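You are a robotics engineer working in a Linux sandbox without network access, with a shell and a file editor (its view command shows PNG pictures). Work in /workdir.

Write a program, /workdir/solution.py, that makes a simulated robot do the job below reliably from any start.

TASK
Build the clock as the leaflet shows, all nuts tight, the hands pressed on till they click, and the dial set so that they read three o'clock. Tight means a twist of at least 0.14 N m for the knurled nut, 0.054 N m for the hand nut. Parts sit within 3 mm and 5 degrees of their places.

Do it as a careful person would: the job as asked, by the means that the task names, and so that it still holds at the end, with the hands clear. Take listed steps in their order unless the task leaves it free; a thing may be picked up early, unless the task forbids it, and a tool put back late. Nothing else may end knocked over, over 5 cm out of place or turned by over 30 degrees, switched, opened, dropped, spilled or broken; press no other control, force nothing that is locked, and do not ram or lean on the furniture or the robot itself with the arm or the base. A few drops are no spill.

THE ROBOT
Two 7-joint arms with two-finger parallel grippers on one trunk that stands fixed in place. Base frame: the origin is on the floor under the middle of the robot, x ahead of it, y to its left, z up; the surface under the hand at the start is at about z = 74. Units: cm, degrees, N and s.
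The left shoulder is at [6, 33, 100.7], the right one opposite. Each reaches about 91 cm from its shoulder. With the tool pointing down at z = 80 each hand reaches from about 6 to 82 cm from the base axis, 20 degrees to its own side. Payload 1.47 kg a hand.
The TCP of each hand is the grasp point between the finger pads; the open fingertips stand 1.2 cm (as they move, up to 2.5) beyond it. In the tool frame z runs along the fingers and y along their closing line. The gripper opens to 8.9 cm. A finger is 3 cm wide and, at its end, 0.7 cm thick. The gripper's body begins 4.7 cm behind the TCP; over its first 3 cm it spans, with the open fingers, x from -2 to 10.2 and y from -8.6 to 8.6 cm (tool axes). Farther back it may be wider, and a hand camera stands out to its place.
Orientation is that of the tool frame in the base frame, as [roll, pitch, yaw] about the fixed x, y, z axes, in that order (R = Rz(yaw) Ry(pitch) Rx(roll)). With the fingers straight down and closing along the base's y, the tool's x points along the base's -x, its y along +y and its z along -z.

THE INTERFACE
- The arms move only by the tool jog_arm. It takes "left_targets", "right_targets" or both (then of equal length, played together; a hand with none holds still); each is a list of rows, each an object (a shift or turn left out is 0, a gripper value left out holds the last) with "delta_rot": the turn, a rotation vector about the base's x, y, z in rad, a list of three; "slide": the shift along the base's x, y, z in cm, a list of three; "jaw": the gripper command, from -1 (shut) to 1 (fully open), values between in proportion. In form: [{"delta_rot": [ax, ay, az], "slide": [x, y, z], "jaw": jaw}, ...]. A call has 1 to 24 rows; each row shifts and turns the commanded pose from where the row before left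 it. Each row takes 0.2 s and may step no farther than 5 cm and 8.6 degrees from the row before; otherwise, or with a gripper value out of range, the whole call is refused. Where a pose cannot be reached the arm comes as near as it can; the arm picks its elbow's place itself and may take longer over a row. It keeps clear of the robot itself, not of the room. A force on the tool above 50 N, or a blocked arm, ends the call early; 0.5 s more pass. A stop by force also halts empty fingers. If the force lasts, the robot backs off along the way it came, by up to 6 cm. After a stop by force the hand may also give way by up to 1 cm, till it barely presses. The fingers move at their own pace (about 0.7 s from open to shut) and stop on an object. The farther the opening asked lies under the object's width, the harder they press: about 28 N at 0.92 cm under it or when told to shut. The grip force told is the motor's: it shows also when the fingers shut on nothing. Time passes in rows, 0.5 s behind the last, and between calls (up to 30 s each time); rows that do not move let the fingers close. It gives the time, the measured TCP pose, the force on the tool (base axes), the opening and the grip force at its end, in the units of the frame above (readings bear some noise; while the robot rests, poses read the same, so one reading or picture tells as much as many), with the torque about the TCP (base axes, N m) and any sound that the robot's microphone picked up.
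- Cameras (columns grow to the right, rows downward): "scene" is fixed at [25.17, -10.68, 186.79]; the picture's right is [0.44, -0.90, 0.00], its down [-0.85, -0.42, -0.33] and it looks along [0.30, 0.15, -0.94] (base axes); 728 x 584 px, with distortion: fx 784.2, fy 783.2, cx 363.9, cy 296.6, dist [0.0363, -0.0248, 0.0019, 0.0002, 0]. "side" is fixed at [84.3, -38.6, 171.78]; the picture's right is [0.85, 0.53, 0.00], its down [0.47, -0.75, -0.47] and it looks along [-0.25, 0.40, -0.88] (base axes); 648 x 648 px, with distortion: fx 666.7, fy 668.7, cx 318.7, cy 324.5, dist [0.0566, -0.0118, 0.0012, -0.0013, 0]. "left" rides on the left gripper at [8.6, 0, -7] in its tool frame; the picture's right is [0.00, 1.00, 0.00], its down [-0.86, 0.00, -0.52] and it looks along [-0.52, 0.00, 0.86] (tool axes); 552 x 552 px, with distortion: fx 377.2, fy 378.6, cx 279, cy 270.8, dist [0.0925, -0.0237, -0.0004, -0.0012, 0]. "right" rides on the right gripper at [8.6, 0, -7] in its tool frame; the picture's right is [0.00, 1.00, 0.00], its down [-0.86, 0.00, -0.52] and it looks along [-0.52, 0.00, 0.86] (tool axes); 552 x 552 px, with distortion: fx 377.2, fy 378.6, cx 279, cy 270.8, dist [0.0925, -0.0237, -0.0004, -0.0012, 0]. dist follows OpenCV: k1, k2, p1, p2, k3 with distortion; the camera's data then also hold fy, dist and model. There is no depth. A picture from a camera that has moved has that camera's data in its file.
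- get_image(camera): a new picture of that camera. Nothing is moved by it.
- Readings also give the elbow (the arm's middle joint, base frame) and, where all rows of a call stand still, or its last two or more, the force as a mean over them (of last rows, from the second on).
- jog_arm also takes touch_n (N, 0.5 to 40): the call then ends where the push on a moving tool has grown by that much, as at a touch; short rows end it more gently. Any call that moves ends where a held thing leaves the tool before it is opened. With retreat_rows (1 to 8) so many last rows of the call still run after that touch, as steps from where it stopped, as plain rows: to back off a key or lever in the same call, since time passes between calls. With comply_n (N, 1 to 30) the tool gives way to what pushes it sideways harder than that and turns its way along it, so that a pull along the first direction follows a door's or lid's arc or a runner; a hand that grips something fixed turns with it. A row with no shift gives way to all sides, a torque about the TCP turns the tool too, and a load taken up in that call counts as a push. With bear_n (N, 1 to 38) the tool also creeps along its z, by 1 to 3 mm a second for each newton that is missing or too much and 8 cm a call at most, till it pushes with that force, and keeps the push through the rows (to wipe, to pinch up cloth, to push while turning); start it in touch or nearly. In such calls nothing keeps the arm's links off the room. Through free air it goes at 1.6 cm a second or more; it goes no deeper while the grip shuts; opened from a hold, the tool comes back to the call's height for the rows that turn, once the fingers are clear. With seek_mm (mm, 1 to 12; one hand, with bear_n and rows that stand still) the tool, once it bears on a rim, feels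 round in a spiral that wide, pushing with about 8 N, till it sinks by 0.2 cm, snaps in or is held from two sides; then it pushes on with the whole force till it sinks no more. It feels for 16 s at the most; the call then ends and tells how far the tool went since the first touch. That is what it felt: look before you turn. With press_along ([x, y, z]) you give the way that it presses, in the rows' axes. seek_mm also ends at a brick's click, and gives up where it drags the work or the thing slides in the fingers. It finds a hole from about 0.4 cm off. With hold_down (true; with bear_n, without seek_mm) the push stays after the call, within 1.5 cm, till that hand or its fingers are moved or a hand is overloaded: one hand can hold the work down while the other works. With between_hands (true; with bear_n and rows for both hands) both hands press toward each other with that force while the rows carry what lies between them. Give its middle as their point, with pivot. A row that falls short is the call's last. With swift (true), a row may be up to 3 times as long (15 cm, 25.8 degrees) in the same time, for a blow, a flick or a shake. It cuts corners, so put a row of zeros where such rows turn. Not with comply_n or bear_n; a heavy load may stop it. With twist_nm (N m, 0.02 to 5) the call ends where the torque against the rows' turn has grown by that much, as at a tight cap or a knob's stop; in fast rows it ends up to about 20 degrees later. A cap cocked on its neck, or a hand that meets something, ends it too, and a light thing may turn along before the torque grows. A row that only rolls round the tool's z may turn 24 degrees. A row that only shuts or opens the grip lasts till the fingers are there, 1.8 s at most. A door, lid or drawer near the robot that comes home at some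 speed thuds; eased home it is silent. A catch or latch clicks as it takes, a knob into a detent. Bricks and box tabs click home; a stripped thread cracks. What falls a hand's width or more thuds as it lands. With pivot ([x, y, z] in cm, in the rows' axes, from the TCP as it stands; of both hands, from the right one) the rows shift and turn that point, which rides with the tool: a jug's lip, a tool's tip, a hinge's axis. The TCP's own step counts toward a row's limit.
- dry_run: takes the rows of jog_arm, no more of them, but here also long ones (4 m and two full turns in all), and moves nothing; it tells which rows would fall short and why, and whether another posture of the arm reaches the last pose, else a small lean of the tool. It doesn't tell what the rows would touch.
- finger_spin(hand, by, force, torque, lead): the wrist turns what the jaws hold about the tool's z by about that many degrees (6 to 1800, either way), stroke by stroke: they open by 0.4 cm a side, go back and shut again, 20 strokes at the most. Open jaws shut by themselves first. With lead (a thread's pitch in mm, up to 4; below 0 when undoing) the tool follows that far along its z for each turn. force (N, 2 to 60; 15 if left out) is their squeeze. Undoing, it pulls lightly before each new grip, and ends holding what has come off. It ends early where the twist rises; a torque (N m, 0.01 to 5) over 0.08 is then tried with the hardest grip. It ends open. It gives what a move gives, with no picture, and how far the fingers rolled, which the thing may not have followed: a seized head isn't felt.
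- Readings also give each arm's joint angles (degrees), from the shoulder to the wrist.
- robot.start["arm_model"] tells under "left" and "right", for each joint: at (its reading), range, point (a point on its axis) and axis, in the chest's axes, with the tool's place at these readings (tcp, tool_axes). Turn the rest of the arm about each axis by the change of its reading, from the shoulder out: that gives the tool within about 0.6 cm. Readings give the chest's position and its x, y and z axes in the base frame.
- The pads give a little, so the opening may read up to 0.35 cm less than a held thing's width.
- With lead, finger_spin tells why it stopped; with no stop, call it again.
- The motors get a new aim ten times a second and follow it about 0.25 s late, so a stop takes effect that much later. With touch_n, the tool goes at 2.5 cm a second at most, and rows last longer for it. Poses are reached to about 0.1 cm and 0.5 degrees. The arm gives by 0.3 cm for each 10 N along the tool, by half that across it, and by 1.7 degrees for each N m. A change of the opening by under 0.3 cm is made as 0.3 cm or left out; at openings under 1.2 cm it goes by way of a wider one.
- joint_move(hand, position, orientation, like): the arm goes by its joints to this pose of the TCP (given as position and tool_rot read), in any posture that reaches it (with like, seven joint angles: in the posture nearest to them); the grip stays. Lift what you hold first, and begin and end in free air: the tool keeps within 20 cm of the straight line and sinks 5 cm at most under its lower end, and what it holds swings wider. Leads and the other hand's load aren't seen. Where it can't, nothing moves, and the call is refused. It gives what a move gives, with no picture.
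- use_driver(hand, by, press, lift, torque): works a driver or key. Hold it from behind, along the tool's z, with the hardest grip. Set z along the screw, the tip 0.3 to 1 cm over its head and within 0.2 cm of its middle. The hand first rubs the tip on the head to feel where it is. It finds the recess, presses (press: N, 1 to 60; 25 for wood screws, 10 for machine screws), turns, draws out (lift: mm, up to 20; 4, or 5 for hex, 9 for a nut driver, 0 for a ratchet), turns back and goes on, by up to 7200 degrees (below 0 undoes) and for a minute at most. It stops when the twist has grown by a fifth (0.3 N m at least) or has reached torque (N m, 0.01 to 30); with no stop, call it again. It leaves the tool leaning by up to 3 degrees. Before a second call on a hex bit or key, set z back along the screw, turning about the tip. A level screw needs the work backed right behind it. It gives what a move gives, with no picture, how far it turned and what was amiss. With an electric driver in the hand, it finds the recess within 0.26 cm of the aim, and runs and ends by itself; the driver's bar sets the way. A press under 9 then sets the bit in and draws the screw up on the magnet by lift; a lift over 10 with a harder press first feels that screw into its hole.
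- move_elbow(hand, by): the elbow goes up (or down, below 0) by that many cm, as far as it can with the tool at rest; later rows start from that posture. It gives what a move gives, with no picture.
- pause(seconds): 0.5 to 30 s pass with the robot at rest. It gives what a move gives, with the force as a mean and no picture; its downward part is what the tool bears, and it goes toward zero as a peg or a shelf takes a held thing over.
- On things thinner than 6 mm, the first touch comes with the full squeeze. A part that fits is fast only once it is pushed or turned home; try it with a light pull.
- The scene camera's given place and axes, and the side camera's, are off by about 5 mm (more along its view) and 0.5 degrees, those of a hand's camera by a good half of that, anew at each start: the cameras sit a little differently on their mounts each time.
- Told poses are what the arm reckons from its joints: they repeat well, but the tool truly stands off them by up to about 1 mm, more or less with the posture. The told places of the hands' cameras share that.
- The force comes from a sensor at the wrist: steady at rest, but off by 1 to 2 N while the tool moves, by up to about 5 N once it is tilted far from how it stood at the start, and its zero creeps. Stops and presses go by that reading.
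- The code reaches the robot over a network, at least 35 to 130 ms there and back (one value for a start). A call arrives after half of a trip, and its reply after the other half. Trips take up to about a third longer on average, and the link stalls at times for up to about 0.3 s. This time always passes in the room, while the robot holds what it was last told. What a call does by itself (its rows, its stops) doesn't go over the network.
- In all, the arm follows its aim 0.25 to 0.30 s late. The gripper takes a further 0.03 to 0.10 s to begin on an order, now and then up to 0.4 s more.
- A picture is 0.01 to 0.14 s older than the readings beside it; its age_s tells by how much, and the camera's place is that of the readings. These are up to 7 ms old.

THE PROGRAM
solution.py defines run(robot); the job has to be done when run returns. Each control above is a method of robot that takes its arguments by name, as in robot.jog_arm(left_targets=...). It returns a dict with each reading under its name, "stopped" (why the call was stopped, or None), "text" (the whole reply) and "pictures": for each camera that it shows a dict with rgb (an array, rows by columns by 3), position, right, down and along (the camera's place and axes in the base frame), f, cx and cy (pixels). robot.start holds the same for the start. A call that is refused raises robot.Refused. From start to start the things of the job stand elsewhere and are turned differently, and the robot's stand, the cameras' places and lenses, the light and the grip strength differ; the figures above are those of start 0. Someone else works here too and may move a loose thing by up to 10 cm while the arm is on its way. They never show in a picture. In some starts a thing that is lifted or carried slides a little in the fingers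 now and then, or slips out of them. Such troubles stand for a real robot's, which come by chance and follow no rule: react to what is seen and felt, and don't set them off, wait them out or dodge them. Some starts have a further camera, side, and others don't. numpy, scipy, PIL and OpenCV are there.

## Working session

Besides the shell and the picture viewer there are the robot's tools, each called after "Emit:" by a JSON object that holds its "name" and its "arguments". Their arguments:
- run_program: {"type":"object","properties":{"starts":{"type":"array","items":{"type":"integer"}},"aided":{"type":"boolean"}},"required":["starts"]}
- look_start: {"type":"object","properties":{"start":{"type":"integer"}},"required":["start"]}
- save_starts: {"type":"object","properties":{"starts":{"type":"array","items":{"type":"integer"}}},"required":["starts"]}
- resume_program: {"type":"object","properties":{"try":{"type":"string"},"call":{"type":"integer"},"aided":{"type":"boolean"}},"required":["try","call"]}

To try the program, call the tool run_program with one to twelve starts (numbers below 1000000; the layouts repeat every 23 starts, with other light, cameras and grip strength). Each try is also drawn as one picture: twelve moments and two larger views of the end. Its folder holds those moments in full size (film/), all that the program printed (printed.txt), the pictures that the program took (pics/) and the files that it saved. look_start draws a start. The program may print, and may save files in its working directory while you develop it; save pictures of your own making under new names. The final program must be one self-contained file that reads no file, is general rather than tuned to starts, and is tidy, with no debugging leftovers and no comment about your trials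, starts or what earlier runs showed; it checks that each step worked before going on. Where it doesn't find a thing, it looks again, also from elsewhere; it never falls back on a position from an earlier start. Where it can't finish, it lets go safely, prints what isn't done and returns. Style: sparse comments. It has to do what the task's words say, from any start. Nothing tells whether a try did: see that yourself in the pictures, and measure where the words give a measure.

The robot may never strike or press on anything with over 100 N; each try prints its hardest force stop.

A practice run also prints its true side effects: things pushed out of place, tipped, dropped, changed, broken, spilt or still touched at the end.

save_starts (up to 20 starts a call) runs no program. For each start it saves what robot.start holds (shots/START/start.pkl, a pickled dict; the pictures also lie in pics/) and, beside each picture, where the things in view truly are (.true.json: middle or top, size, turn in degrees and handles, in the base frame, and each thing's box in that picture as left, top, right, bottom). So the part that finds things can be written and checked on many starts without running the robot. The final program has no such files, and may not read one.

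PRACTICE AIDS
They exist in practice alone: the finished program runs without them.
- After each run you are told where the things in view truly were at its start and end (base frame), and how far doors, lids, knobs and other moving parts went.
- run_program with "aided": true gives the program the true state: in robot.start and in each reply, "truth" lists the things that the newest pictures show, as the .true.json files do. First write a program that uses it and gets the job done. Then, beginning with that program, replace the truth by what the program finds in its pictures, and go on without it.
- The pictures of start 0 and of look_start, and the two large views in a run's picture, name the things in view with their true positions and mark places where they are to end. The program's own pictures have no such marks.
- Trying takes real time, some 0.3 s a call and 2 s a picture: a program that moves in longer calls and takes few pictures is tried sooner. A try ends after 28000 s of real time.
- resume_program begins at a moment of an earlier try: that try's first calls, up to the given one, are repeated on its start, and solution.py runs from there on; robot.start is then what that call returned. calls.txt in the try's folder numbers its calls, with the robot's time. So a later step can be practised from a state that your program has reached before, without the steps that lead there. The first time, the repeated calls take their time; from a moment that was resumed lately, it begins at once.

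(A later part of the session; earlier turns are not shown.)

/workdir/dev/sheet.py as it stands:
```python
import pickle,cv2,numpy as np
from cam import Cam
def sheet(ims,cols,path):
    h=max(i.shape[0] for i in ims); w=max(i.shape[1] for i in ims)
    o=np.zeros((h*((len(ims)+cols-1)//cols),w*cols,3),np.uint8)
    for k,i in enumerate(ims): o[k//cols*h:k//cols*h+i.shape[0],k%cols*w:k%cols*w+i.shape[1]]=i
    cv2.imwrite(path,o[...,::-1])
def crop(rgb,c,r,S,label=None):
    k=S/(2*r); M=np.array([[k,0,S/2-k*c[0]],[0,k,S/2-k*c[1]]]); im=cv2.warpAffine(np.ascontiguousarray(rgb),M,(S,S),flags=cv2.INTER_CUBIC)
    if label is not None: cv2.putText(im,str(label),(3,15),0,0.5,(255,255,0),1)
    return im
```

```bash
cd /workdir && ls -la dev dev/src && cat dev/build.sh && cat dev/src/a_base.py dev/src/b_shapes.py
```

```text
dev:
total 1212
drwxr-xr-x 4 agent agent    4096 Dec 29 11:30 .
drwxr-xr-x 8 agent agent    4096 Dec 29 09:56 ..
drwxr-xr-x 2 agent agent    4096 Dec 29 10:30 __pycache__
-rwxr-xr-x 1 agent agent     249 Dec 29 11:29 build.sh
-rw-r--r-- 1 agent agent    1304 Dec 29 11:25 c1.py
-rw-r--r-- 1 agent agent    4199 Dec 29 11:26 c2.py
-rw-r--r-- 1 agent agent    2850 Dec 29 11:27 c3.py
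-rw-r--r-- 1 agent agent    4573 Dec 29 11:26 cal.pkl
-rw-r--r-- 1 agent agent    3592 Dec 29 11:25 cal0.pkl
-rw-r--r-- 1 agent agent    3162 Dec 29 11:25 cal1.pkl
-rw-r--r-- 1 agent agent     593 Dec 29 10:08 cal20r.pkl
-rw-r--r-- 1 agent agent    1284 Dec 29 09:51 cam.py
-rw-r--r-- 1 agent agent   28663 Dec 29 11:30 clock.py
-rw-r--r-- 1 agent agent 1069242 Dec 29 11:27 col.pkl
-rw-r--r-- 1 agent agent    2068 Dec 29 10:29 collect.py
-rw-r--r-- 1 agent agent     459 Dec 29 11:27 data.py
-rw-r--r-- 1 agent agent    5924 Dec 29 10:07 eng0.py
-rw-r--r-- 1 agent agent     868 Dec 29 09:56 kin.py
-rw-r--r-- 1 agent agent    1151 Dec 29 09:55 leaf.py
-rw-r--r-- 1 agent agent    4013 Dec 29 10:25 lib0.py
-rw-r--r-- 1 agent agent     352 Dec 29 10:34 lv.py
-rw-r--r-- 1 agent agent     942 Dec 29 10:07 m1.py
-rw-r--r-- 1 agent agent    1913 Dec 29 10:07 m2.py
-rw-r--r-- 1 agent agent    3821 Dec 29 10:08 m3.py
-rw-r--r-- 1 agent agent    4943 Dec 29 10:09 m4.py
-rw-r--r-- 1 agent agent     602 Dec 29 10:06 sheet.py
drwxr-xr-x 2 agent agent    4096 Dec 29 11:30 src
-rw-r--r-- 1 agent agent    1322 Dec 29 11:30 t1.py
-rw-r--r-- 1 agent agent     362 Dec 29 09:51 truth.py
-rw-r--r-- 1 agent agent    1101 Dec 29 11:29 vt.py
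-rw-r--r-- 1 agent agent    1700 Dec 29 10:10 x1.py
-rw-r--r-- 1 agent agent    1505 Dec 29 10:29 x2.py

dev/src:
total 44
drwxr-xr-x 2 agent agent  4096 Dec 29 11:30 .
drwxr-xr-x 4 agent agent  4096 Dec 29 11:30 ..
-rw-r--r-- 1 agent agent  1923 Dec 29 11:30 a_base.py
-rw-r--r-- 1 agent agent 10773 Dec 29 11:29 b_shapes.py
-rw-r--r-- 1 agent agent 10054 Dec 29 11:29 c_vision.py
-rw-r--r-- 1 agent agent  5913 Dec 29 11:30 d_find.py
#!/bin/bash
# build.sh [dev]: concatenates src/*.py into dev/clock.py and solution.py
cd /workdir/dev; cat src/*.py > clock.py
if [ "$1" = dev ]; then cat clock.py hook.py > ../solution.py; elif [ "$1" = final ]; then cp clock.py ../solution.py; fi
"""Builds the clock kit: finds each part with the hand cameras, fits it, and checks it.

Units are cm, degrees and N. Poses are 4x4 matrices; a part's origin is the middle of its foot.
"""
from dataclasses import dataclass

import cv2
import numpy as np
from scipy.spatial import ConvexHull
from scipy.spatial.transform import Rotation

TABLE = 74.0
X, Y, Z = np.eye(3)


# ---------------------------------------------------------------- poses

def frame(position=(0, 0, 0), rotation=None):
    pose = np.eye(4)
    pose[:3, 3] = position
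    if rotation is not None:
        pose[:3, :3] = rotation
    return pose


def shift(x=0.0, y=0.0, z=0.0):
    return frame((x, y, z))


def turn(axis, degrees):
    x, y, z = axis
    cross = np.array([[0, -z, y], [z, 0, -x], [-y, x, 0]])
    angle = np.radians(degrees)
    return frame(rotation=np.eye(3) + np.sin(angle) * cross + (1 - np.cos(angle)) * cross @ cross)


def inverse(pose):
    return frame(-pose[:3, 3] @ pose[:3, :3], pose[:3, :3].T)


def apply(pose, points):
    return np.asarray(points, float) @ pose[:3, :3].T + pose[:3, 3]


def heading(pose):
    return np.degrees(np.arctan2(pose[1, 0] - pose[0, 1], pose[0, 0] + pose[1, 1]))


def tilt(pose):
    return np.degrees(np.arccos(np.clip(pose[2, 2], -1, 1)))


def wrap(degrees, period=360):
    return (degrees + period / 2) % period - period / 2


def apart(a, b):
    return float(np.linalg.norm(a[:3, 3] - b[:3, 3]))


def rotation_between(a, b):
    return Rotation.from_matrix(b[:3, :3] @ a[:3, :3].T).as_rotvec()


def aimed(yaw, pitch=0.0):
    """The tool pointing down with its camera toward yaw; pitch lifts the camera's side."""
    return turn(Z, yaw) @ turn(Y, -pitch) @ turn(X, 180)


def grid(xs, ys):
    return np.stack(np.meshgrid(xs, ys, indexing="ij"), -1).reshape(-1, 2)


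def span(low, high, step):
    return np.linspace(low, high, max(2, int(np.ceil((high - low) / step)) + 1))


# ---------------------------------------------------------------- shapes

GREEN, STEEL, WOOD, BRASS, MAHOGANY, COPPER, BLUE, DARK = range(8)


class Shape:
    """Edge samples by which a thing is recognised, and surface points that the hand must miss.

    An edge shows when just one of its two faces is turned to the camera.
    """

    def __init__(self, colour, middle, radius, period=0, grain=0.2):
        self.colour, self.middle, self.radius = colour, np.array(middle, float), radius
        self.period, self.grain = period, grain
        self.edges = np.zeros((0, 14), np.float32)
        self.cloud = np.zeros((0, 3))

    def edge(self, points, tangent, face, other, colour, weight):
        columns = [np.broadcast_to(c, points.shape) for c in (points, tangent, face, other)]
        extra = np.tile([colour, weight / len(points)], (len(points), 1))
        self.edges = np.vstack([self.edges, np.hstack(columns + [extra])]).astype(np.float32)

    def rim(self, radius, z, colour, weight=1.0, at=(0, 0), face=1, inner=False, count=20):
        out = spokes(count)
        tangent = np.cross(Z, out) * face * (-1 if inner else 1)
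        self.edge(out * radius + [*at, z], tangent, Z * face, 0, colour, weight)

    def outline(self, corners, z, colour, weight=1.0, step=0.5, face=1, closed=True):
        corners = np.c_[np.array(corners, float), np.full(len(corners), z)]
        sides = list(zip(corners, np.roll(corners, -1, 0)))[:None if closed else -1]
        total = sum(np.linalg.norm(b - a) for a, b in sides)
        for a, b in sides:
            length = np.linalg.norm(b - a)
            count = max(1, round(length / step))
            along = (np.arange(count)[:, None] + 0.5) / count
            self.edge(a + along * (b - a), (b - a) / length * face, Z * face, 0, colour,
                      weight * length / total)

    def wall(self, radius, heights, colour, weight=1.0, at=(0, 0), count=16):
        for z in heights:
            self.edge(spokes(count) * radius + [*at, z], -Z, spokes(count, 0.5), spokes(count, -0.5),
                      colour, weight * count / 2 / len(heights))

    def dome(self, profile, colour, weight=1.0, count=24):
        out = spokes(count)
        normals = [out * (z1 - z0) + Z * (r0 - r1) for (r0, z0), (r1, z1) in zip(profile, profile[1:])]
        for (radius, z), above, below in zip(profile, normals, [np.tile(-Z, (count, 1))] + normals):
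            self.edge(out * radius + Z * z, np.cross(Z, out), above, below, colour, weight)

    def tube(self, radius, bottom, top, at=(0, 0), inner=0.0):
        rings = [(radius, z) for z in span(bottom, top, 0.4)]
        rings += [(r, top) for r in np.arange(inner, radius - 0.2, 0.45)]
        self.cloud = np.vstack([self.cloud] + [spokes(int(r * 18) + 1) * r + [*at, z] for r, z in rings])

    def slab(self, xs, ys, top, step=0.4, pose=np.eye(4)):
        points = grid(span(*xs, step), span(*ys, step))
        self.cloud = np.vstack([self.cloud, apply(pose, np.c_[points, np.full(len(points), top)])])


def spokes(count, phase=0.0):
    angle = (np.arange(count) + phase) * 2 * np.pi / count
    return np.c_[np.cos(angle), np.sin(angle), np.zeros(count)]


def rectangle(x, y):
    return [(-x, -y), (x, -y), (x, y), (-x, y)]


def mirrored(side):
    return [(x, -y) for x, y in side] + [(x, y) for x, y in side[::-1] if y]


def add_hub(shape, above, below):
    shape.rim(0.615, 4.2, STEEL, 0.8, count=12)
    shape.rim(0.27, 4.2, DARK, 0.8, count=8)
    shape.wall(0.615, span(above + 0.3, 3.9, 0.7), STEEL, 0.8)
    shape.rim(0.615, 0, STEEL, 0.4, face=-1, count=12)
    shape.rim(0.27, 0, DARK, 0.5, face=-1, count=8)
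    if below:
        shape.wall(0.615, span(0.3, below - 0.6, 0.9), STEEL, 0.3)
    shape.tube(0.615, 0, 4.2)


def wheel(colour, top, inner, outer):
    shape = Shape(colour, (0, 0, top), outer + 0.15)
    add_hub(shape, top, top - 0.3)
    for z, face in ((top, 1), (top - 0.3, -1)):
        shape.rim(outer, z, colour, 1.2, face=face, count=24)
        shape.rim(inner, z, colour, 0.8, face=face, inner=True)
    shape.tube(outer + 0.15, top - 0.3, top)
    return shape


def barrel():
    shape = Shape(BRASS, (0, 0, 1.4), 2.85)
    add_hub(shape, 1.4, 0)
    shape.rim(2.15, 1.4, BRASS, 1.0, count=24)
    shape.rim(2.72, 0.58, BRASS, 1.2, count=28)
    shape.rim(2.72, 0.28, BRASS, 1.2, face=-1, count=28)
    shape.tube(2.82, 0.28, 0.6, inner=2.3)
    shape.tube(2.15, 0.6, 1.4)
    return shape


def anchor():
    shape = Shape(BLUE, (0, -0.3, 2.8), 2.6, period=360)
    add_hub(shape, 2.95, 2.65)
    for side in (-1, 1):
        arm = turn(Z, -90 + side * 53.6)
        corners = apply(arm, [(x, y, 0) for x, y in mirrored([(0.8, 0.25), (2.32, 0.25), (2.57, 0)])])
        shape.outline(corners[:, :2], 2.95, BLUE, 1.2, 0.35, closed=False)
        shape.outline(corners[:, :2], 2.65, BLUE, 1.2, 0.35, face=-1, closed=False)
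        for z in (2.65, 2.95):
            shape.slab((0.6, 2.5), (-0.25, 0.25), z, pose=arm)
    shape.rim(0.79, 2.95, BLUE, 0.4, count=12)
    shape.rim(0.79, 2.65, BLUE, 0.4, face=-1, count=12)
    return shape


def knob(colour, radius, height, hole, period=0):
    shape = Shape(colour, (0, 0, height / 2), radius, period)
    for z, face in ((height, 1), (0, -1)):
        shape.rim(radius, z, colour, 1.2, face=face, count=16)
        shape.rim(hole, z, DARK, 0.8, face=face, count=8)
    shape.wall(radius, (0.3 * height, 0.7 * height), colour, 0.3)
    shape.tube(radius, 0, height)
    return shape


def pointer(side, yaw):
    shape = knob(BLUE, 0.72, 1.0, 0.27, period=360)
    corners = apply(turn(Z, yaw), [(x, y, 0) for x, y in mirrored(side)])[:, :2]
    shape.outline(corners, 0.2, BLUE, 2.5, 0.35, closed=False)
    shape.outline(corners, 0, BLUE, 2.5, 0.35, face=-1, closed=False)
    for z in (0, 0.2):
        shape.slab((0.7, side[-1][0]), (-0.2, 0.2), z, pose=turn(Z, yaw))
    shape.radius = side[-1][0]
    return shape


def bell():
    shape = Shape(STEEL, (0, 0, 1.0), 2.35)
    shape.dome([(2.2, 0.3), (2.1, 0.7), (1.8, 1.15), (1.25, 1.55), (0.4, 1.8)], STEEL, 1.5)
    shape.rim(0.33, 1.8, DARK, 1.0, count=12)
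    shape.rim(2.3, 0, STEEL, 0.5, face=-1)
    for radius, bottom, top in ((2.35, 0, 0.6), (1.9, 0.6, 1.2), (1.3, 1.2, 1.8)):
        shape.tube(radius, bottom, top, inner=max(0.0, 2 * radius - 2.6))
    return shape


PEGS = [(4.55, 1.2), (-4.55, -1.2)]
PILLARS = [(7.81, -1.5), (-7.81, -1.5)]
BELL_PILLAR = (-8.81, 4.51)
CENTRE_PIN = (0, -1.5)
PINS = {"barrel": (-3.51, -1.5), "centre wheel": CENTRE_PIN, "copper wheel": (2.2, -3.5),
        "escape wheel": (4.7, -2.41), "anchor": (4.7, 0.51)}


def plate():
    shape = Shape(BRASS, (0, 0, 0.4), 9.6, period=180, grain=0.4)
    shape.outline(rectangle(9.2, 2.69), 0.4, BRASS, 3.0, 0.7)
    shape.rim(0.7, 1.7, BRASS, 0.4, count=12)
    shape.rim(0.32, 1.7, DARK, 0.5, count=8)
    for x, _ in PILLARS:
        shape.rim(0.36, 0.4, BRASS, 0.25, at=(x, 0), inner=True, count=8)
    for peg in PEGS:
        shape.rim(0.44, 1.2, BRASS, 0.15, at=peg, count=8)
        shape.tube(0.44, 0.4, 1.7, at=peg)
    shape.slab((-9.2, 9.2), (-2.7, 2.7), 0.4)
    shape.tube(0.7, 0.4, 1.7)
    return shape


def ring():
    shape = Shape(STEEL, (0, 0, 0.3), 5.85, grain=0.4)
    shape.rim(5.82, 0.3, STEEL, 1.5, count=48)
    shape.rim(3.58, 0.3, STEEL, 1.0, inner=True, count=32)
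    shape.tube(5.85, 0, 0.3, inner=3.6)
    return shape


def plinth():
    shape = Shape(BRASS, (0, 0, 2.45), 14.2, period=360, grain=0.7)
    shape.outline(rectangle(9.965, 6.069), 2.45, BRASS, 4.0, 0.6)
    shape.slab((-12, 12), (-7.5, 7.5), 2.45, step=0.6)
    for at, shoulder in ((PILLARS[0], 6.8), (PILLARS[1], 6.8), (BELL_PILLAR, 6.1)):
        shape.rim(0.7, shoulder, BRASS, 0.2, at, count=10)
        shape.wall(0.54, (3.8, 4.6, 5.4), BRASS, 0.15, at)
        shape.wall(0.29, (shoulder + 0.7, shoulder + 1.2), STEEL, 0.15, at)
        shape.tube(0.7, 2.5, shoulder, at)
        shape.tube(0.3, shoulder, shoulder + 1.6, at)
    for at in PINS.values():
        shape.tube(0.24, 2.5, 11.5 if at == CENTRE_PIN else 6.6, at)
    return shape


def board():
    shape = Shape(WOOD, (0, 0, 1.0), 13.5, period=180, grain=0.7)
    shape.outline(rectangle(11, 7.8), 1.0, WOOD, 1.0, 0.8)
    shape.slab((-11, 11), (-7.8, 7.8), 1.0, step=0.5)
    return shape


SHAPES = {
    "plinth": plinth(), "board": board(), "front plate": plate(), "chapter ring": ring(),
    "barrel": barrel(), "centre wheel": wheel(BRASS, 1.95, 1.745, 2.22),
    "copper wheel": wheel(COPPER, 2.4, 1.46, 1.92), "escape wheel": wheel(STEEL, 2.92, 1.17, 1.58),
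    "anchor": anchor(), "bell": bell(),
    "minute hand": pointer([(0.7, 0.23), (4.9, 0.12), (5.4, 0)], 90),
    "hour hand": pointer([(0.7, 0.18), (2.25, 0.18), (2.66, 0.56), (3.8, 0)], 0),
    "knurled nut": knob(BRASS, 1.07, 1.2, 0.32), "hand nut": knob(STEEL, 0.83, 1.08, 0.27),
}


# ---------------------------------------------------------------- the gripper

OPEN = 8.89


def tip(opening):
    """How far the fingertips stand beyond the TCP."""
    return np.sqrt(5.5 ** 2 - (opening / 2 - 0.9) ** 2) - 3.03


def finger_boxes(opening):
    """Corners (low, high) in the tool frame."""
    end, face = tip(opening), opening / 2
    one = np.array([[(-1.58, face, end - 3.9), (1.58, face + 0.71, end)],
                    [(-0.9, face + 0.7, end - 3.9), (0.9, face + 1.35, end - 0.9)],
                    [(-1.9, face + 0.3, end - 5.2), (1.9, face + 2.4, end - 3.2)],
                    [(-1.9, face + 0.2, -4.7), (1.9, max(5.2, face + 4.1), end - 4.6)]])
    other = one.copy()
    other[:, :, 1] = -one[:, ::-1, 1]
    return np.vstack([one, other])


BODY_BOXES = np.array([[(-2.2, -5.5, -7.7), (2.2, 5.5, -4.7)],
                       [(2.0, -2.3, -10.5), (10.6, 2.3, -4.7)],
                       [(-5.2, -5.5, -14.0), (4.5, 5.5, -7.7)],
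                       [(-5.5, -5.5, -27.0), (5.5, 5.5, -14.0)]])


def corners_of(boxes):
    picks = np.array([[i >> 2, i >> 1 & 1, i & 1] for i in range(8)])
    return boxes[:, picks, np.arange(3)]


def open_fingers():
    """The outline that the open fingers show to the hand's own camera."""
    shape = Shape(DARK, (0, 0, 0), 5.0)
    face = OPEN / 2
    lines = [((1.585, face + 0.704, -0.2), (1.585, face + 0.704, 0.77), 12),
             ((1.435, face + 0.6, 1.12), (1.435, face + 0.3, 1.12), 4),
             ((1.1, face, 1.051), (-1.1, face, 1.051), 14),
             ((-1.451, face, 0.65), (-1.451, face, -2.15), 20)]
    for side in (1, -1):
        for a, b, count in lines:
            points = np.linspace(a, b, count) * [1, side, 1]
            along = (points[-1] - points[0]) / np.linalg.norm(points[-1] - points[0])
            shape.edge(points, along * side, -Z, 0, DARK, count)
    return shape
```

```bash
cd /workdir && cat dev/src/c_vision.py dev/src/d_find.py dev/vt.py dev/t1.py dev/data.py
```

```text
# ---------------------------------------------------------------- pictures

# Each material's run of (log R/G, log B/G), counted from the colour of the table's green top.
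CHROMA = {GREEN: [(-0.1, -0.05), (0.07, 0.07)], STEEL: [(0.17, 0.28), (0.3, 0.06)],
          WOOD: [(0.35, -0.02), (0.45, -0.12)], BRASS: [(0.26, -0.15), (0.5, -0.58), (0.8, -0.9)],
          MAHOGANY: [(0.4, 0.16), (0.66, -0.06)], COPPER: [(0.6, -0.2), (0.9, -0.38)],
          BLUE: [(-0.02, 0.48), (-0.15, 0.95)]}
CAMERA = frame((8.63, 0, -7.01)) @ turn(Y, -31.13) @ turn(Z, 90)


def colour_table():
    cells = grid(np.arange(256), np.arange(256)) / 80 - 1.6
    runs = [np.vstack([np.linspace(a, b, 12) for a, b in zip(run, run[1:])]) for run in CHROMA.values()]
    gaps = np.stack([np.min([np.sum((cells - c) ** 2, 1) for c in run], 0) for run in runs], -1)
    likeness = np.exp(-(gaps - gaps.min(1, keepdims=True)) / (2 * 0.085 ** 2))
    return (255 * likeness / likeness.sum(1, keepdims=True)).astype(np.uint8).reshape(256, 256, -1)


COLOURS = colour_table()


def table_colour(pictures):
    logs = np.log(np.vstack([p["rgb"][:330:5, ::5].reshape(-1, 3) for p in pictures]) + 8.0)
    chroma = logs[:, ::2] - logs[:, 1:2]
    green = chroma[(chroma[:, 0] < -0.03) & (chroma[:, 1] < 0)]
    return np.median(green, 0) if len(green) else np.zeros(2)


def slopes(image):
    image = cv2.GaussianBlur(image, (0, 0), 0.7)
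    return cv2.Sobel(image, cv2.CV_32F, 1, 0) / 8, cv2.Sobel(image, cv2.CV_32F, 0, 1) / 8


def packed(*layers):
    return np.clip(np.dstack(layers) * 127 + 128.5, 1, 255).astype(np.uint8)


def told_camera(picture):
    left, _, right = np.linalg.svd(np.array([picture[k] for k in ("right", "down", "along")], float).T)
    return frame(picture["position"], left @ right)


class View:
    """An undistorted hand camera picture with its material and edge maps at several scales."""

    def __init__(self, picture, mount, green, opening):
        self.lens = np.array([[picture["f"], 0, picture["cx"]],
                              [0, picture.get("fy", picture["f"]), picture["cy"]], [0, 0, 1]], float)
        self.size = picture["rgb"].shape[1::-1]
        where = cv2.initUndistortRectifyMap(self.lens, np.array(picture.get("dist", np.zeros(5)), float),
                                            None, self.lens, self.size, cv2.CV_32FC1)
        self.rgb = cv2.remap(np.ascontiguousarray(picture["rgb"]), *where, cv2.INTER_CUBIC,
                             borderMode=cv2.BORDER_REPLICATE)
        self.tool = told_camera(picture) @ inverse(CAMERA)
        self.pose = self.tool @ mount
        self.matrix = self.lens @ inverse(self.pose)[:3]
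        self.green, self.levels = green, {}
        self.clear = np.zeros(self.rgb.shape[:2], np.uint8)
        self.clear[3:-3, 3:-3] = 255
        self.clear[(np.min(where, 0) < 2) | (where[0] > self.size[0] - 3) | (where[1] > self.size[1] - 3)] = 0
        if opening is not None:
            for box in corners_of(finger_boxes(opening)):
                hull = cv2.convexHull(np.clip(self.pixels(apply(self.tool, box)), -3000, 3000).astype(np.int32))
                cv2.fillConvexPoly(self.clear, hull, 0)
            self.clear = cv2.erode(self.clear, np.ones((5, 5), np.uint8))

    def pixels(self, points):
        image = np.asarray(points) @ self.matrix[:, :3].T + self.matrix[:, 3]
        return image[..., :2] / np.maximum(image[..., 2:], 0.5)

    def level_for(self, point, grain):
        scale = self.lens[0, 0] / np.linalg.norm(self.pose[:3, 3] - point)
        return int(np.clip(round(np.log2(grain * scale)), 0, 4))

    def materials(self, level):
        logs = np.log(cv2.GaussianBlur(self.rgb.astype(np.float32), (0, 0), 0.6) + 8)
        cell = np.clip((logs[..., ::2] - logs[..., 1:2] - self.green + 1.6) * 80 + 0.5, 0, 255).astype(np.uint8)
        shares = COLOURS[cell[..., 0], cell[..., 1]]
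        for _ in range(level):
            shares = cv2.pyrDown(shares)
        return shares

    def maps(self, level):
        """Edge directions with the clear mask, and the stacked slopes of all materials."""
        if level not in self.levels:
            image, clear = self.rgb.astype(np.float32), self.clear
            for _ in range(level):
                image, clear = cv2.pyrDown(image), cv2.pyrDown(clear)
            dx, dy = slopes(np.sqrt(image + 4))
            xx, yy, xy = (dx * dx).sum(2), (dy * dy).sum(2), (dx * dy).sum(2)
            energy = 0.5 * (xx + yy) + cv2.GaussianBlur(xx + yy, (0, 0), 2.0) + 0.12
            edges = packed((xx - yy) / energy, 2 * xy / energy, (clear > 160) * 1.0)
            shares = self.materials(level)
            layers = [packed(*slopes(shares[..., i] * np.float32(3.2 / 255))) for i in range(DARK)]
            dx, dy = slopes(np.log(image.max(2) + 8) * -4.5)
            length = np.maximum(1, 0.6 + 0.4 * np.hypot(dx, dy) * 1.6)
            self.levels[level] = edges, np.vstack(layers + [packed(dx / length, dy / length)]), shares
        return self.levels[level]

    def shares_at(self, points, level):
        """The materials that show at these points, and whether each point is in sight."""
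        edges, _, shares = self.maps(level)
        u, v = np.clip(np.round(self.pixels(points) / 2 ** level), 0, np.array(edges.shape[1::-1]) - 1).astype(int).T
        return shares[v, u] / 255, edges[v, u, 2] > 128


def agreement(shape, poses, views, grain, thin=1):
    """How well the shape's edges lie on like edges of the pictures: about 0 to 1 for each pose."""
    rows = shape.edges[::thin]
    points, tangents, faces, others = (rows[:, i:i + 3].T for i in (0, 3, 6, 9))
    total, weight = np.zeros(len(poses)), np.zeros(len(poses))
    for view in views:
        middles = poses[:, :3, :3] @ shape.middle + poses[:, :3, 3]
        margin = 25 * shape.radius
        seen = np.flatnonzero((np.abs(view.pixels(middles) - np.array(view.size) / 2)
                               < np.array(view.size) / 2 + margin - 20).all(1))
        if not len(seen):
            continue
        level = view.level_for(middles[seen].mean(0), grain)
        edges, atlas, _ = view.maps(level)
        for part in np.array_split(seen, len(seen) * len(rows) // 60000 + 1):
            camera = (view.matrix @ poses[part]).astype(np.float32)
            eye = np.einsum("ni,nij->nj", view.pose[:3, 3] - poses[part, :3, 3], poses[part, :3, :3])
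            front = eye.astype(np.float32) @ faces > (faces * points).sum(0)
            shows = front ^ (eye.astype(np.float32) @ others > (others * points).sum(0))
            image, along = camera[:, :, :3] @ points + camera[:, :, 3:], camera[:, :, :3] @ tangents
            depth = np.maximum(image[:, 2], 0.5)
            u, v = image[:, 0] / depth, image[:, 1] / depth
            du, dv = along[:, 0] - u * along[:, 2], along[:, 1] - v * along[:, 2]
            length = np.hypot(du, dv) + 1e-3
            du, dv, u, v = du / length, dv / length, u / 2 ** level, v / 2 ** level
            edge = cv2.remap(edges, u, v, cv2.INTER_LINEAR, borderValue=(128, 128, 128)) - np.float32(128)
            slope = cv2.remap(atlas, u, v + rows[:, 12] * len(edges), cv2.INTER_LINEAR) - np.float32(128)
            across = edge[..., 0] * (dv * dv - du * du) - edge[..., 1] * 2 * du * dv
            inward = (slope[..., 0] * dv - slope[..., 1] * du) * np.where(front, np.float32(1), np.float32(-1))
            count = shows * (edge[..., 2] > 100) * rows[:, 13] * np.minimum(1, length / view.lens[0, 0])
            total[part] += (count * (across + inward)).sum(1) / 254
            weight[part] += count.sum(1)
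    return total / (weight + 0.06 * rows[:, 13].sum())


def stepped(pose, steps, axes):
    """The pose after each step (shift in cm, turn in degrees) along and about the given axes."""
    moves = np.tile(np.eye(4), (len(steps), 1, 1))
    moves[:, :3, :3] = Rotation.from_rotvec(np.radians(steps[:, 3:])).as_matrix()
    moves[:, :3, 3] = steps[:, :3]
    return axes @ moves @ (inverse(axes) @ pose)


def fit(shape, pose, views, spread, grains, axes=None, trust=0.004, rounds=9, count=64):
    """Climbs to the best pose nearby by repeated sampling, from coarse to fine.

    spread tells how far the pose may be off along and about the axes; 0 holds that freedom.
    """
    axes = frame(apply(pose, shape.middle)) if axes is None else axes
    spread = np.array(spread, float)
    free = np.flatnonzero(spread)
    rng = np.random.default_rng(0)
    mean, cover = np.zeros(len(free)), np.eye(len(free))
    unit = np.repeat([1, 57 / max(shape.radius, 1.0)], 3)[free] / spread[free]
    for grain in grains:
        cover = cover + np.diag(np.minimum(0.5, 0.7 * grain * unit) ** 2)
        for _ in range(rounds):
            draws = mean + rng.standard_normal((count, len(free))) @ np.linalg.cholesky(cover).T
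            draws[0] = mean
            steps = np.zeros((count, 6))
            steps[:, free] = draws * spread[free]
            scores = agreement(shape, stepped(pose, steps, axes), views, grain) - trust * (draws ** 2).sum(1)
            best = draws[np.argsort(-scores)[:count // 7]]
            cover = 0.3 * cover + 0.7 * (best - mean).T @ (best - mean) / len(best) + 1e-8 * np.eye(len(free))
            mean = best.mean(0)
    steps = np.zeros((1, 6))
    steps[0, free] = mean * spread[free]
    poses = stepped(pose, steps, axes)
    return poses[0], float(agreement(shape, poses, views, grains[-1])[0])


def camera_mount(pictures, green):
    """Where the camera truly sits on its hand, from the outline of the open fingers."""
    blend = dict(pictures[0], rgb=np.mean([p["rgb"] for p in pictures], 0).astype(np.uint8))
    view = View(blend, CAMERA, green, None)
    shape, axes = open_fingers(), view.tool @ CAMERA
    tool = fit(shape, view.tool, [view], (0.3, 0.3, 0.6, 0, 0, 0), (0.5, 0.25, 0.12), axes, count=128)[0]
    axes = tool @ frame(rotation=CAMERA[:3, :3])
    tool, score = fit(shape, tool, [view], (0.1, 0.1, 0.1, 0.3, 0.3, 0.4), (0.06, 0.03), axes, 0.001, 20, 128)
    return inverse(tool) @ view.pose, score


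# ---------------------------------------------------------------- finding things

@dataclass(eq=False)
class Thing:
    kind: str
    pose: np.ndarray
    score: float = 1.0
    fitted: bool = False

    @property
    def shape(self):
        return SHAPES[self.kind]

    @property
    def middle(self):
        return apply(self.pose, self.shape.middle)

    def cloud(self):
        return apply(self.pose, self.shape.cloud)

    def covers(self, cells, margin=0.0):
        """Which table cells lie under the thing's outline."""
        hull = ConvexHull(self.cloud()[:, :2]).equations
        return (cells @ hull[:, :2].T + hull[:, 2]).max(1) < margin


def resting_attitudes(shape):
    """The ways in which the shape can lie on a flat top, other than upright."""
    hull = ConvexHull(shape.cloud)
    a, b, c = shape.cloud[hull.simplices].transpose(1, 0, 2)
    areas, ups = np.linalg.norm(np.cross(b - a, c - a), axis=1), -hull.equations[:, :3]
    if not shape.period:
        ups = np.c_[np.hypot(ups[:, 0], ups[:, 1]), np.zeros(len(ups)), ups[:, 2]]
    attitudes, least = [], 0.02 * areas.sum()
    while areas.max() > 0:
        up = ups[areas.argmax()]
        alike = ups @ up > np.cos(np.radians(12))
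        if areas[alike].sum() > least and up[2] < 0.97:
            attitudes.append(frame(rotation=Rotation.align_vectors([Z], [up])[0].as_matrix()))
        areas[alike] = 0
    return attitudes


def laid(shape, attitude, yaws):
    """Poses at these yaws with the shape's middle over the origin and its lowest point at height 0."""
    x, y, _ = apply(attitude, shape.middle)
    rest = shift(-x, -y, -apply(attitude, shape.cloud)[:, 2].min()) @ attitude
    return np.array([turn(Z, yaw) @ rest for yaw in yaws])


def material_share(views, points, colour, grain):
    total, count = np.zeros(len(points)), np.zeros(len(points))
    for view in views:
        shares, seen = view.shares_at(points, view.level_for(points.mean(0), grain))
        total += shares[:, colour] * seen
        count += seen
    return total / np.maximum(count, 1)


def best_yaw(shape, pose, views, yaws, grain):
    poses = np.array([pose @ turn(Z, yaw) for yaw in yaws])
    return poses[agreement(shape, poses, views, grain).argmax()]


def dial_yaw(pose, views):
    """Turns the ring's pose till its y axis points at the red twelve."""
    angles = np.arange(360)
    points = apply(pose, np.vstack([spokes(360) * r + 0.3 * Z for r in (4.3, 4.5, 4.7, 4.9)]))
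    red, count = np.zeros(len(points)), np.zeros(len(points))
    for view in views:
        shares, seen = view.shares_at(points, 0)
        red += (shares[:, MAHOGANY] + shares[:, COPPER]) * seen
        count += seen
    red = (red / np.maximum(count, 1)).reshape(4, 360).mean(0)
    window = np.exp(-(wrap(angles[:, None] - angles) / 9.0) ** 2)
    return pose @ turn(Z, (window @ red).argmax() - 90)


def settle(kind, pose, views, slack=1.0):
    """The best fit near a rough pose; level if the pictures allow that."""
    shape = SHAPES[kind]
    grains = [g for g in (0.7, 0.4, 0.2, 0.1, 0.05) if g <= shape.grain * min(1.0, 1.5 * slack)] or [0.05]
    scale = max(v.lens[0, 0] / np.linalg.norm(v.pose[:3, 3] - pose[:3, 3]) for v in views)
    grains = [g for g in grains if g * scale > 0.7]
    reach, lean = 1.5 * shape.grain * slack, 0 if kind in ("plinth", "board") else 8 * slack
    spin = np.degrees(reach / shape.radius) if shape.period else 0
    rise = 0.4 * slack if lean else 0.1
    axes = pose @ frame(shape.middle)
    pose, score = fit(shape, pose, views, (reach, reach, rise, lean, lean, spin), grains, axes, 0.002)
    if lean and tilt(pose) < 4 + 8 / shape.radius:
        level = frame(apply(pose, shape.middle)) @ turn(Z, heading(pose)) @ frame(-shape.middle)
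        level, level_score = fit(shape, level, views, (0.1, 0.1, 0.15, 0, 0, spin and 2), grains[-2:], trust=0.001)
        if level_score > score - 0.025:
            pose, score = level, level_score
    return Thing(kind, pose, score)


def search(kind, views, cells, heights, toppled=False, keep=3):
    """The likeliest poses of a kind of thing over the given table cells, best first."""
    shape = SHAPES[kind]
    if toppled:
        attitudes = np.vstack([laid(shape, a, range(0, 360, 15)) for a in resting_attitudes(shape)])
    else:
        step = min(20, 130 * shape.grain / shape.radius if shape.grain > 0.2 else 20)
        attitudes = laid(shape, np.eye(4), np.arange(0, shape.period or 1, step))
    feet = np.c_[cells, heights]
    lift = np.mean(attitudes[:, 2, :3] @ shape.middle + attitudes[:, 2, 3])
    probes = spokes(4) * {"chapter ring": 4.7, "plinth": 5, "board": 6, "front plate": 1.8}.get(kind, 0.7)
    if len(feet):
        share = material_share(views, (feet[:, None] + probes + lift * Z).reshape(-1, 3), shape.colour, 0.5)
        feet = feet[share.reshape(-1, 4).mean(1) > (0.5 if shape.grain > 0.2 else 0.08)]
    if not len(feet):
        return []
    poses = np.repeat(attitudes[None], len(feet), 0)
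    poses[:, :, :3, 3] += feet[:, None]
    scores = agreement(shape, poses.reshape(-1, 4, 4), views, shape.grain, 3 if len(attitudes) > 1 else 1)
    scores = scores.reshape(len(feet), -1)
    found, tops = [], scores.max(1)
    while len(found) < keep and tops.max() > 0.1:
        i = tops.argmax()
        tops[np.linalg.norm(feet - feet[i], axis=1) < 1.3 + 0.2 * shape.radius] = 0
        pose = poses[i, scores[i].argmax()]
        if shape.period == 360 and not toppled and kind != "plinth":
            pose = best_yaw(shape, pose, views, range(0, 360, 3), shape.grain)
        thing = settle(kind, pose, views)
        if kind == "plinth":
            thing = settle(kind, best_yaw(shape, thing.pose, views, (0, 180), 0.15), views, 0.2)
        if kind == "chapter ring":
            thing.pose = dial_yaw(thing.pose, views)
        found.append(thing)
    return sorted(found, key=lambda thing: -thing.score)


from clock import *
import pickle,time,sys
from data import log,things,ALL
from sheet import sheet,crop
np.set_printoptions(precision=2,suppress=True,linewidth=170)
NAME={'clock plinth':'plinth','wheel board':'board','spring barrel':'barrel','clock anchor':'anchor','clock bell':'bell'}
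def load(s):
    L=log(s); cal={}
    for h in('left','right'):
        P=[l['pic'] for l in L if l['cam']==h and l['tag']=='survey']; g=table_colour(P); cal[h]=(camera_mount(P,g)[0],g)
    for l in L: l['v']=View(l['pic'],*cal[l['cam']],l['r'][l['cam']+'_opening']); l['pic']['rgb']=None
    T=things(L)
    for t in T: t['kind']=NAME.get(t['name'],t['name'])
    return L,T
def overlay(v,shape,pose,size=300,label=None,r=None):
    E=shape.edges; eye=apply(inverse(pose),v.pose[:3,3])-E[:,:3]; k=((eye*E[:,6:9]).sum(1)>0)^((eye*E[:,9:12]).sum(1)>0)
    u=v.pixels(apply(pose,E[k,:3])); c=(u.max(0)+u.min(0))/2; r=r or np.ptp(u,axis=0).max()*.65+4
    im=crop(v.rgb,c,r,size,label)
    for q in (u-c)*size/2/r+size/2: cv2.circle(im,tuple(np.round(q*16).astype(int)),16,(255,0,255),-1,cv2.LINE_AA,4)
    return im
from vt import *
for s in map(int,sys.argv[1:]):
    L,T=load(s); V=[l['v'] for l in L if l['tag']=='survey']; big=[]; out=[]; t00=time.time()
    for k,sh in SHAPES.items():
        t0=time.time(); st=1.5*sh.grain; cells=grid(np.arange(22,97,st),np.arange(-66,66,st))
        for b in big:
            if b.kind!='board': cells=cells[~b.covers(cells,-.5)]
        z=np.full(len(cells),74.7 if k in('front plate','chapter ring') else 74.)
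        for b in big:
            if b.kind=='board': z[b.covers(cells)]=75
        F=search(k,V,cells,z,keep=5 if k=='knurled nut' else 3)
        tt=[t for t in T if t['kind']==k]
        def err(f):
            c=(sh.cloud.min(0)+sh.cloud.max(0))/2
            return min([np.linalg.norm(apply(f.pose,c)-t['centre']) for t in tt] or [9])
        n=3 if k=='knurled nut' else 1
        if sh.grain>.2 and F: big.append(F[0])
        y=wrap(heading(F[0].pose)-tt[0]['yaw'],sh.period or 360) if F and tt and (sh.period or k=='chapter ring') else 0
        out.append('%s %s|%s e%.1f y%.0f t%.0f/%s %.1fs'%(k[:5],' '.join('%.0f'%(100*f.score) for f in F[:n]),'%.0f'%(100*F[n].score) if len(F)>n else '',max([err(f) for f in F[:n]] or [9]),y,tilt(F[0].pose) if F else -1,tt[0].get('tilt') if tt else '',time.time()-t0))
    print(s,'; '.join(out),'%.0fs'%(time.time()-t00),flush=True)
import pickle,glob,numpy as np
from truth import truth
def log(s): return pickle.load(open(glob.glob(f'/workdir/runs/00[78]_start{s}/log.pkl')[0],'rb'))
ALL=[46,47,48,49,50,51,52,57,58,59,60,61,63,64,67]
def things(L):
    out=[]
    for l in L:
        for t in [t for t in l['truth'] or [] if 'centre' in t]:
            if not any(o['name']==t['name'] and np.linalg.norm(np.subtract(o['centre'],t['centre']))<.5 for o in out): out.append(t)
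    return out
```

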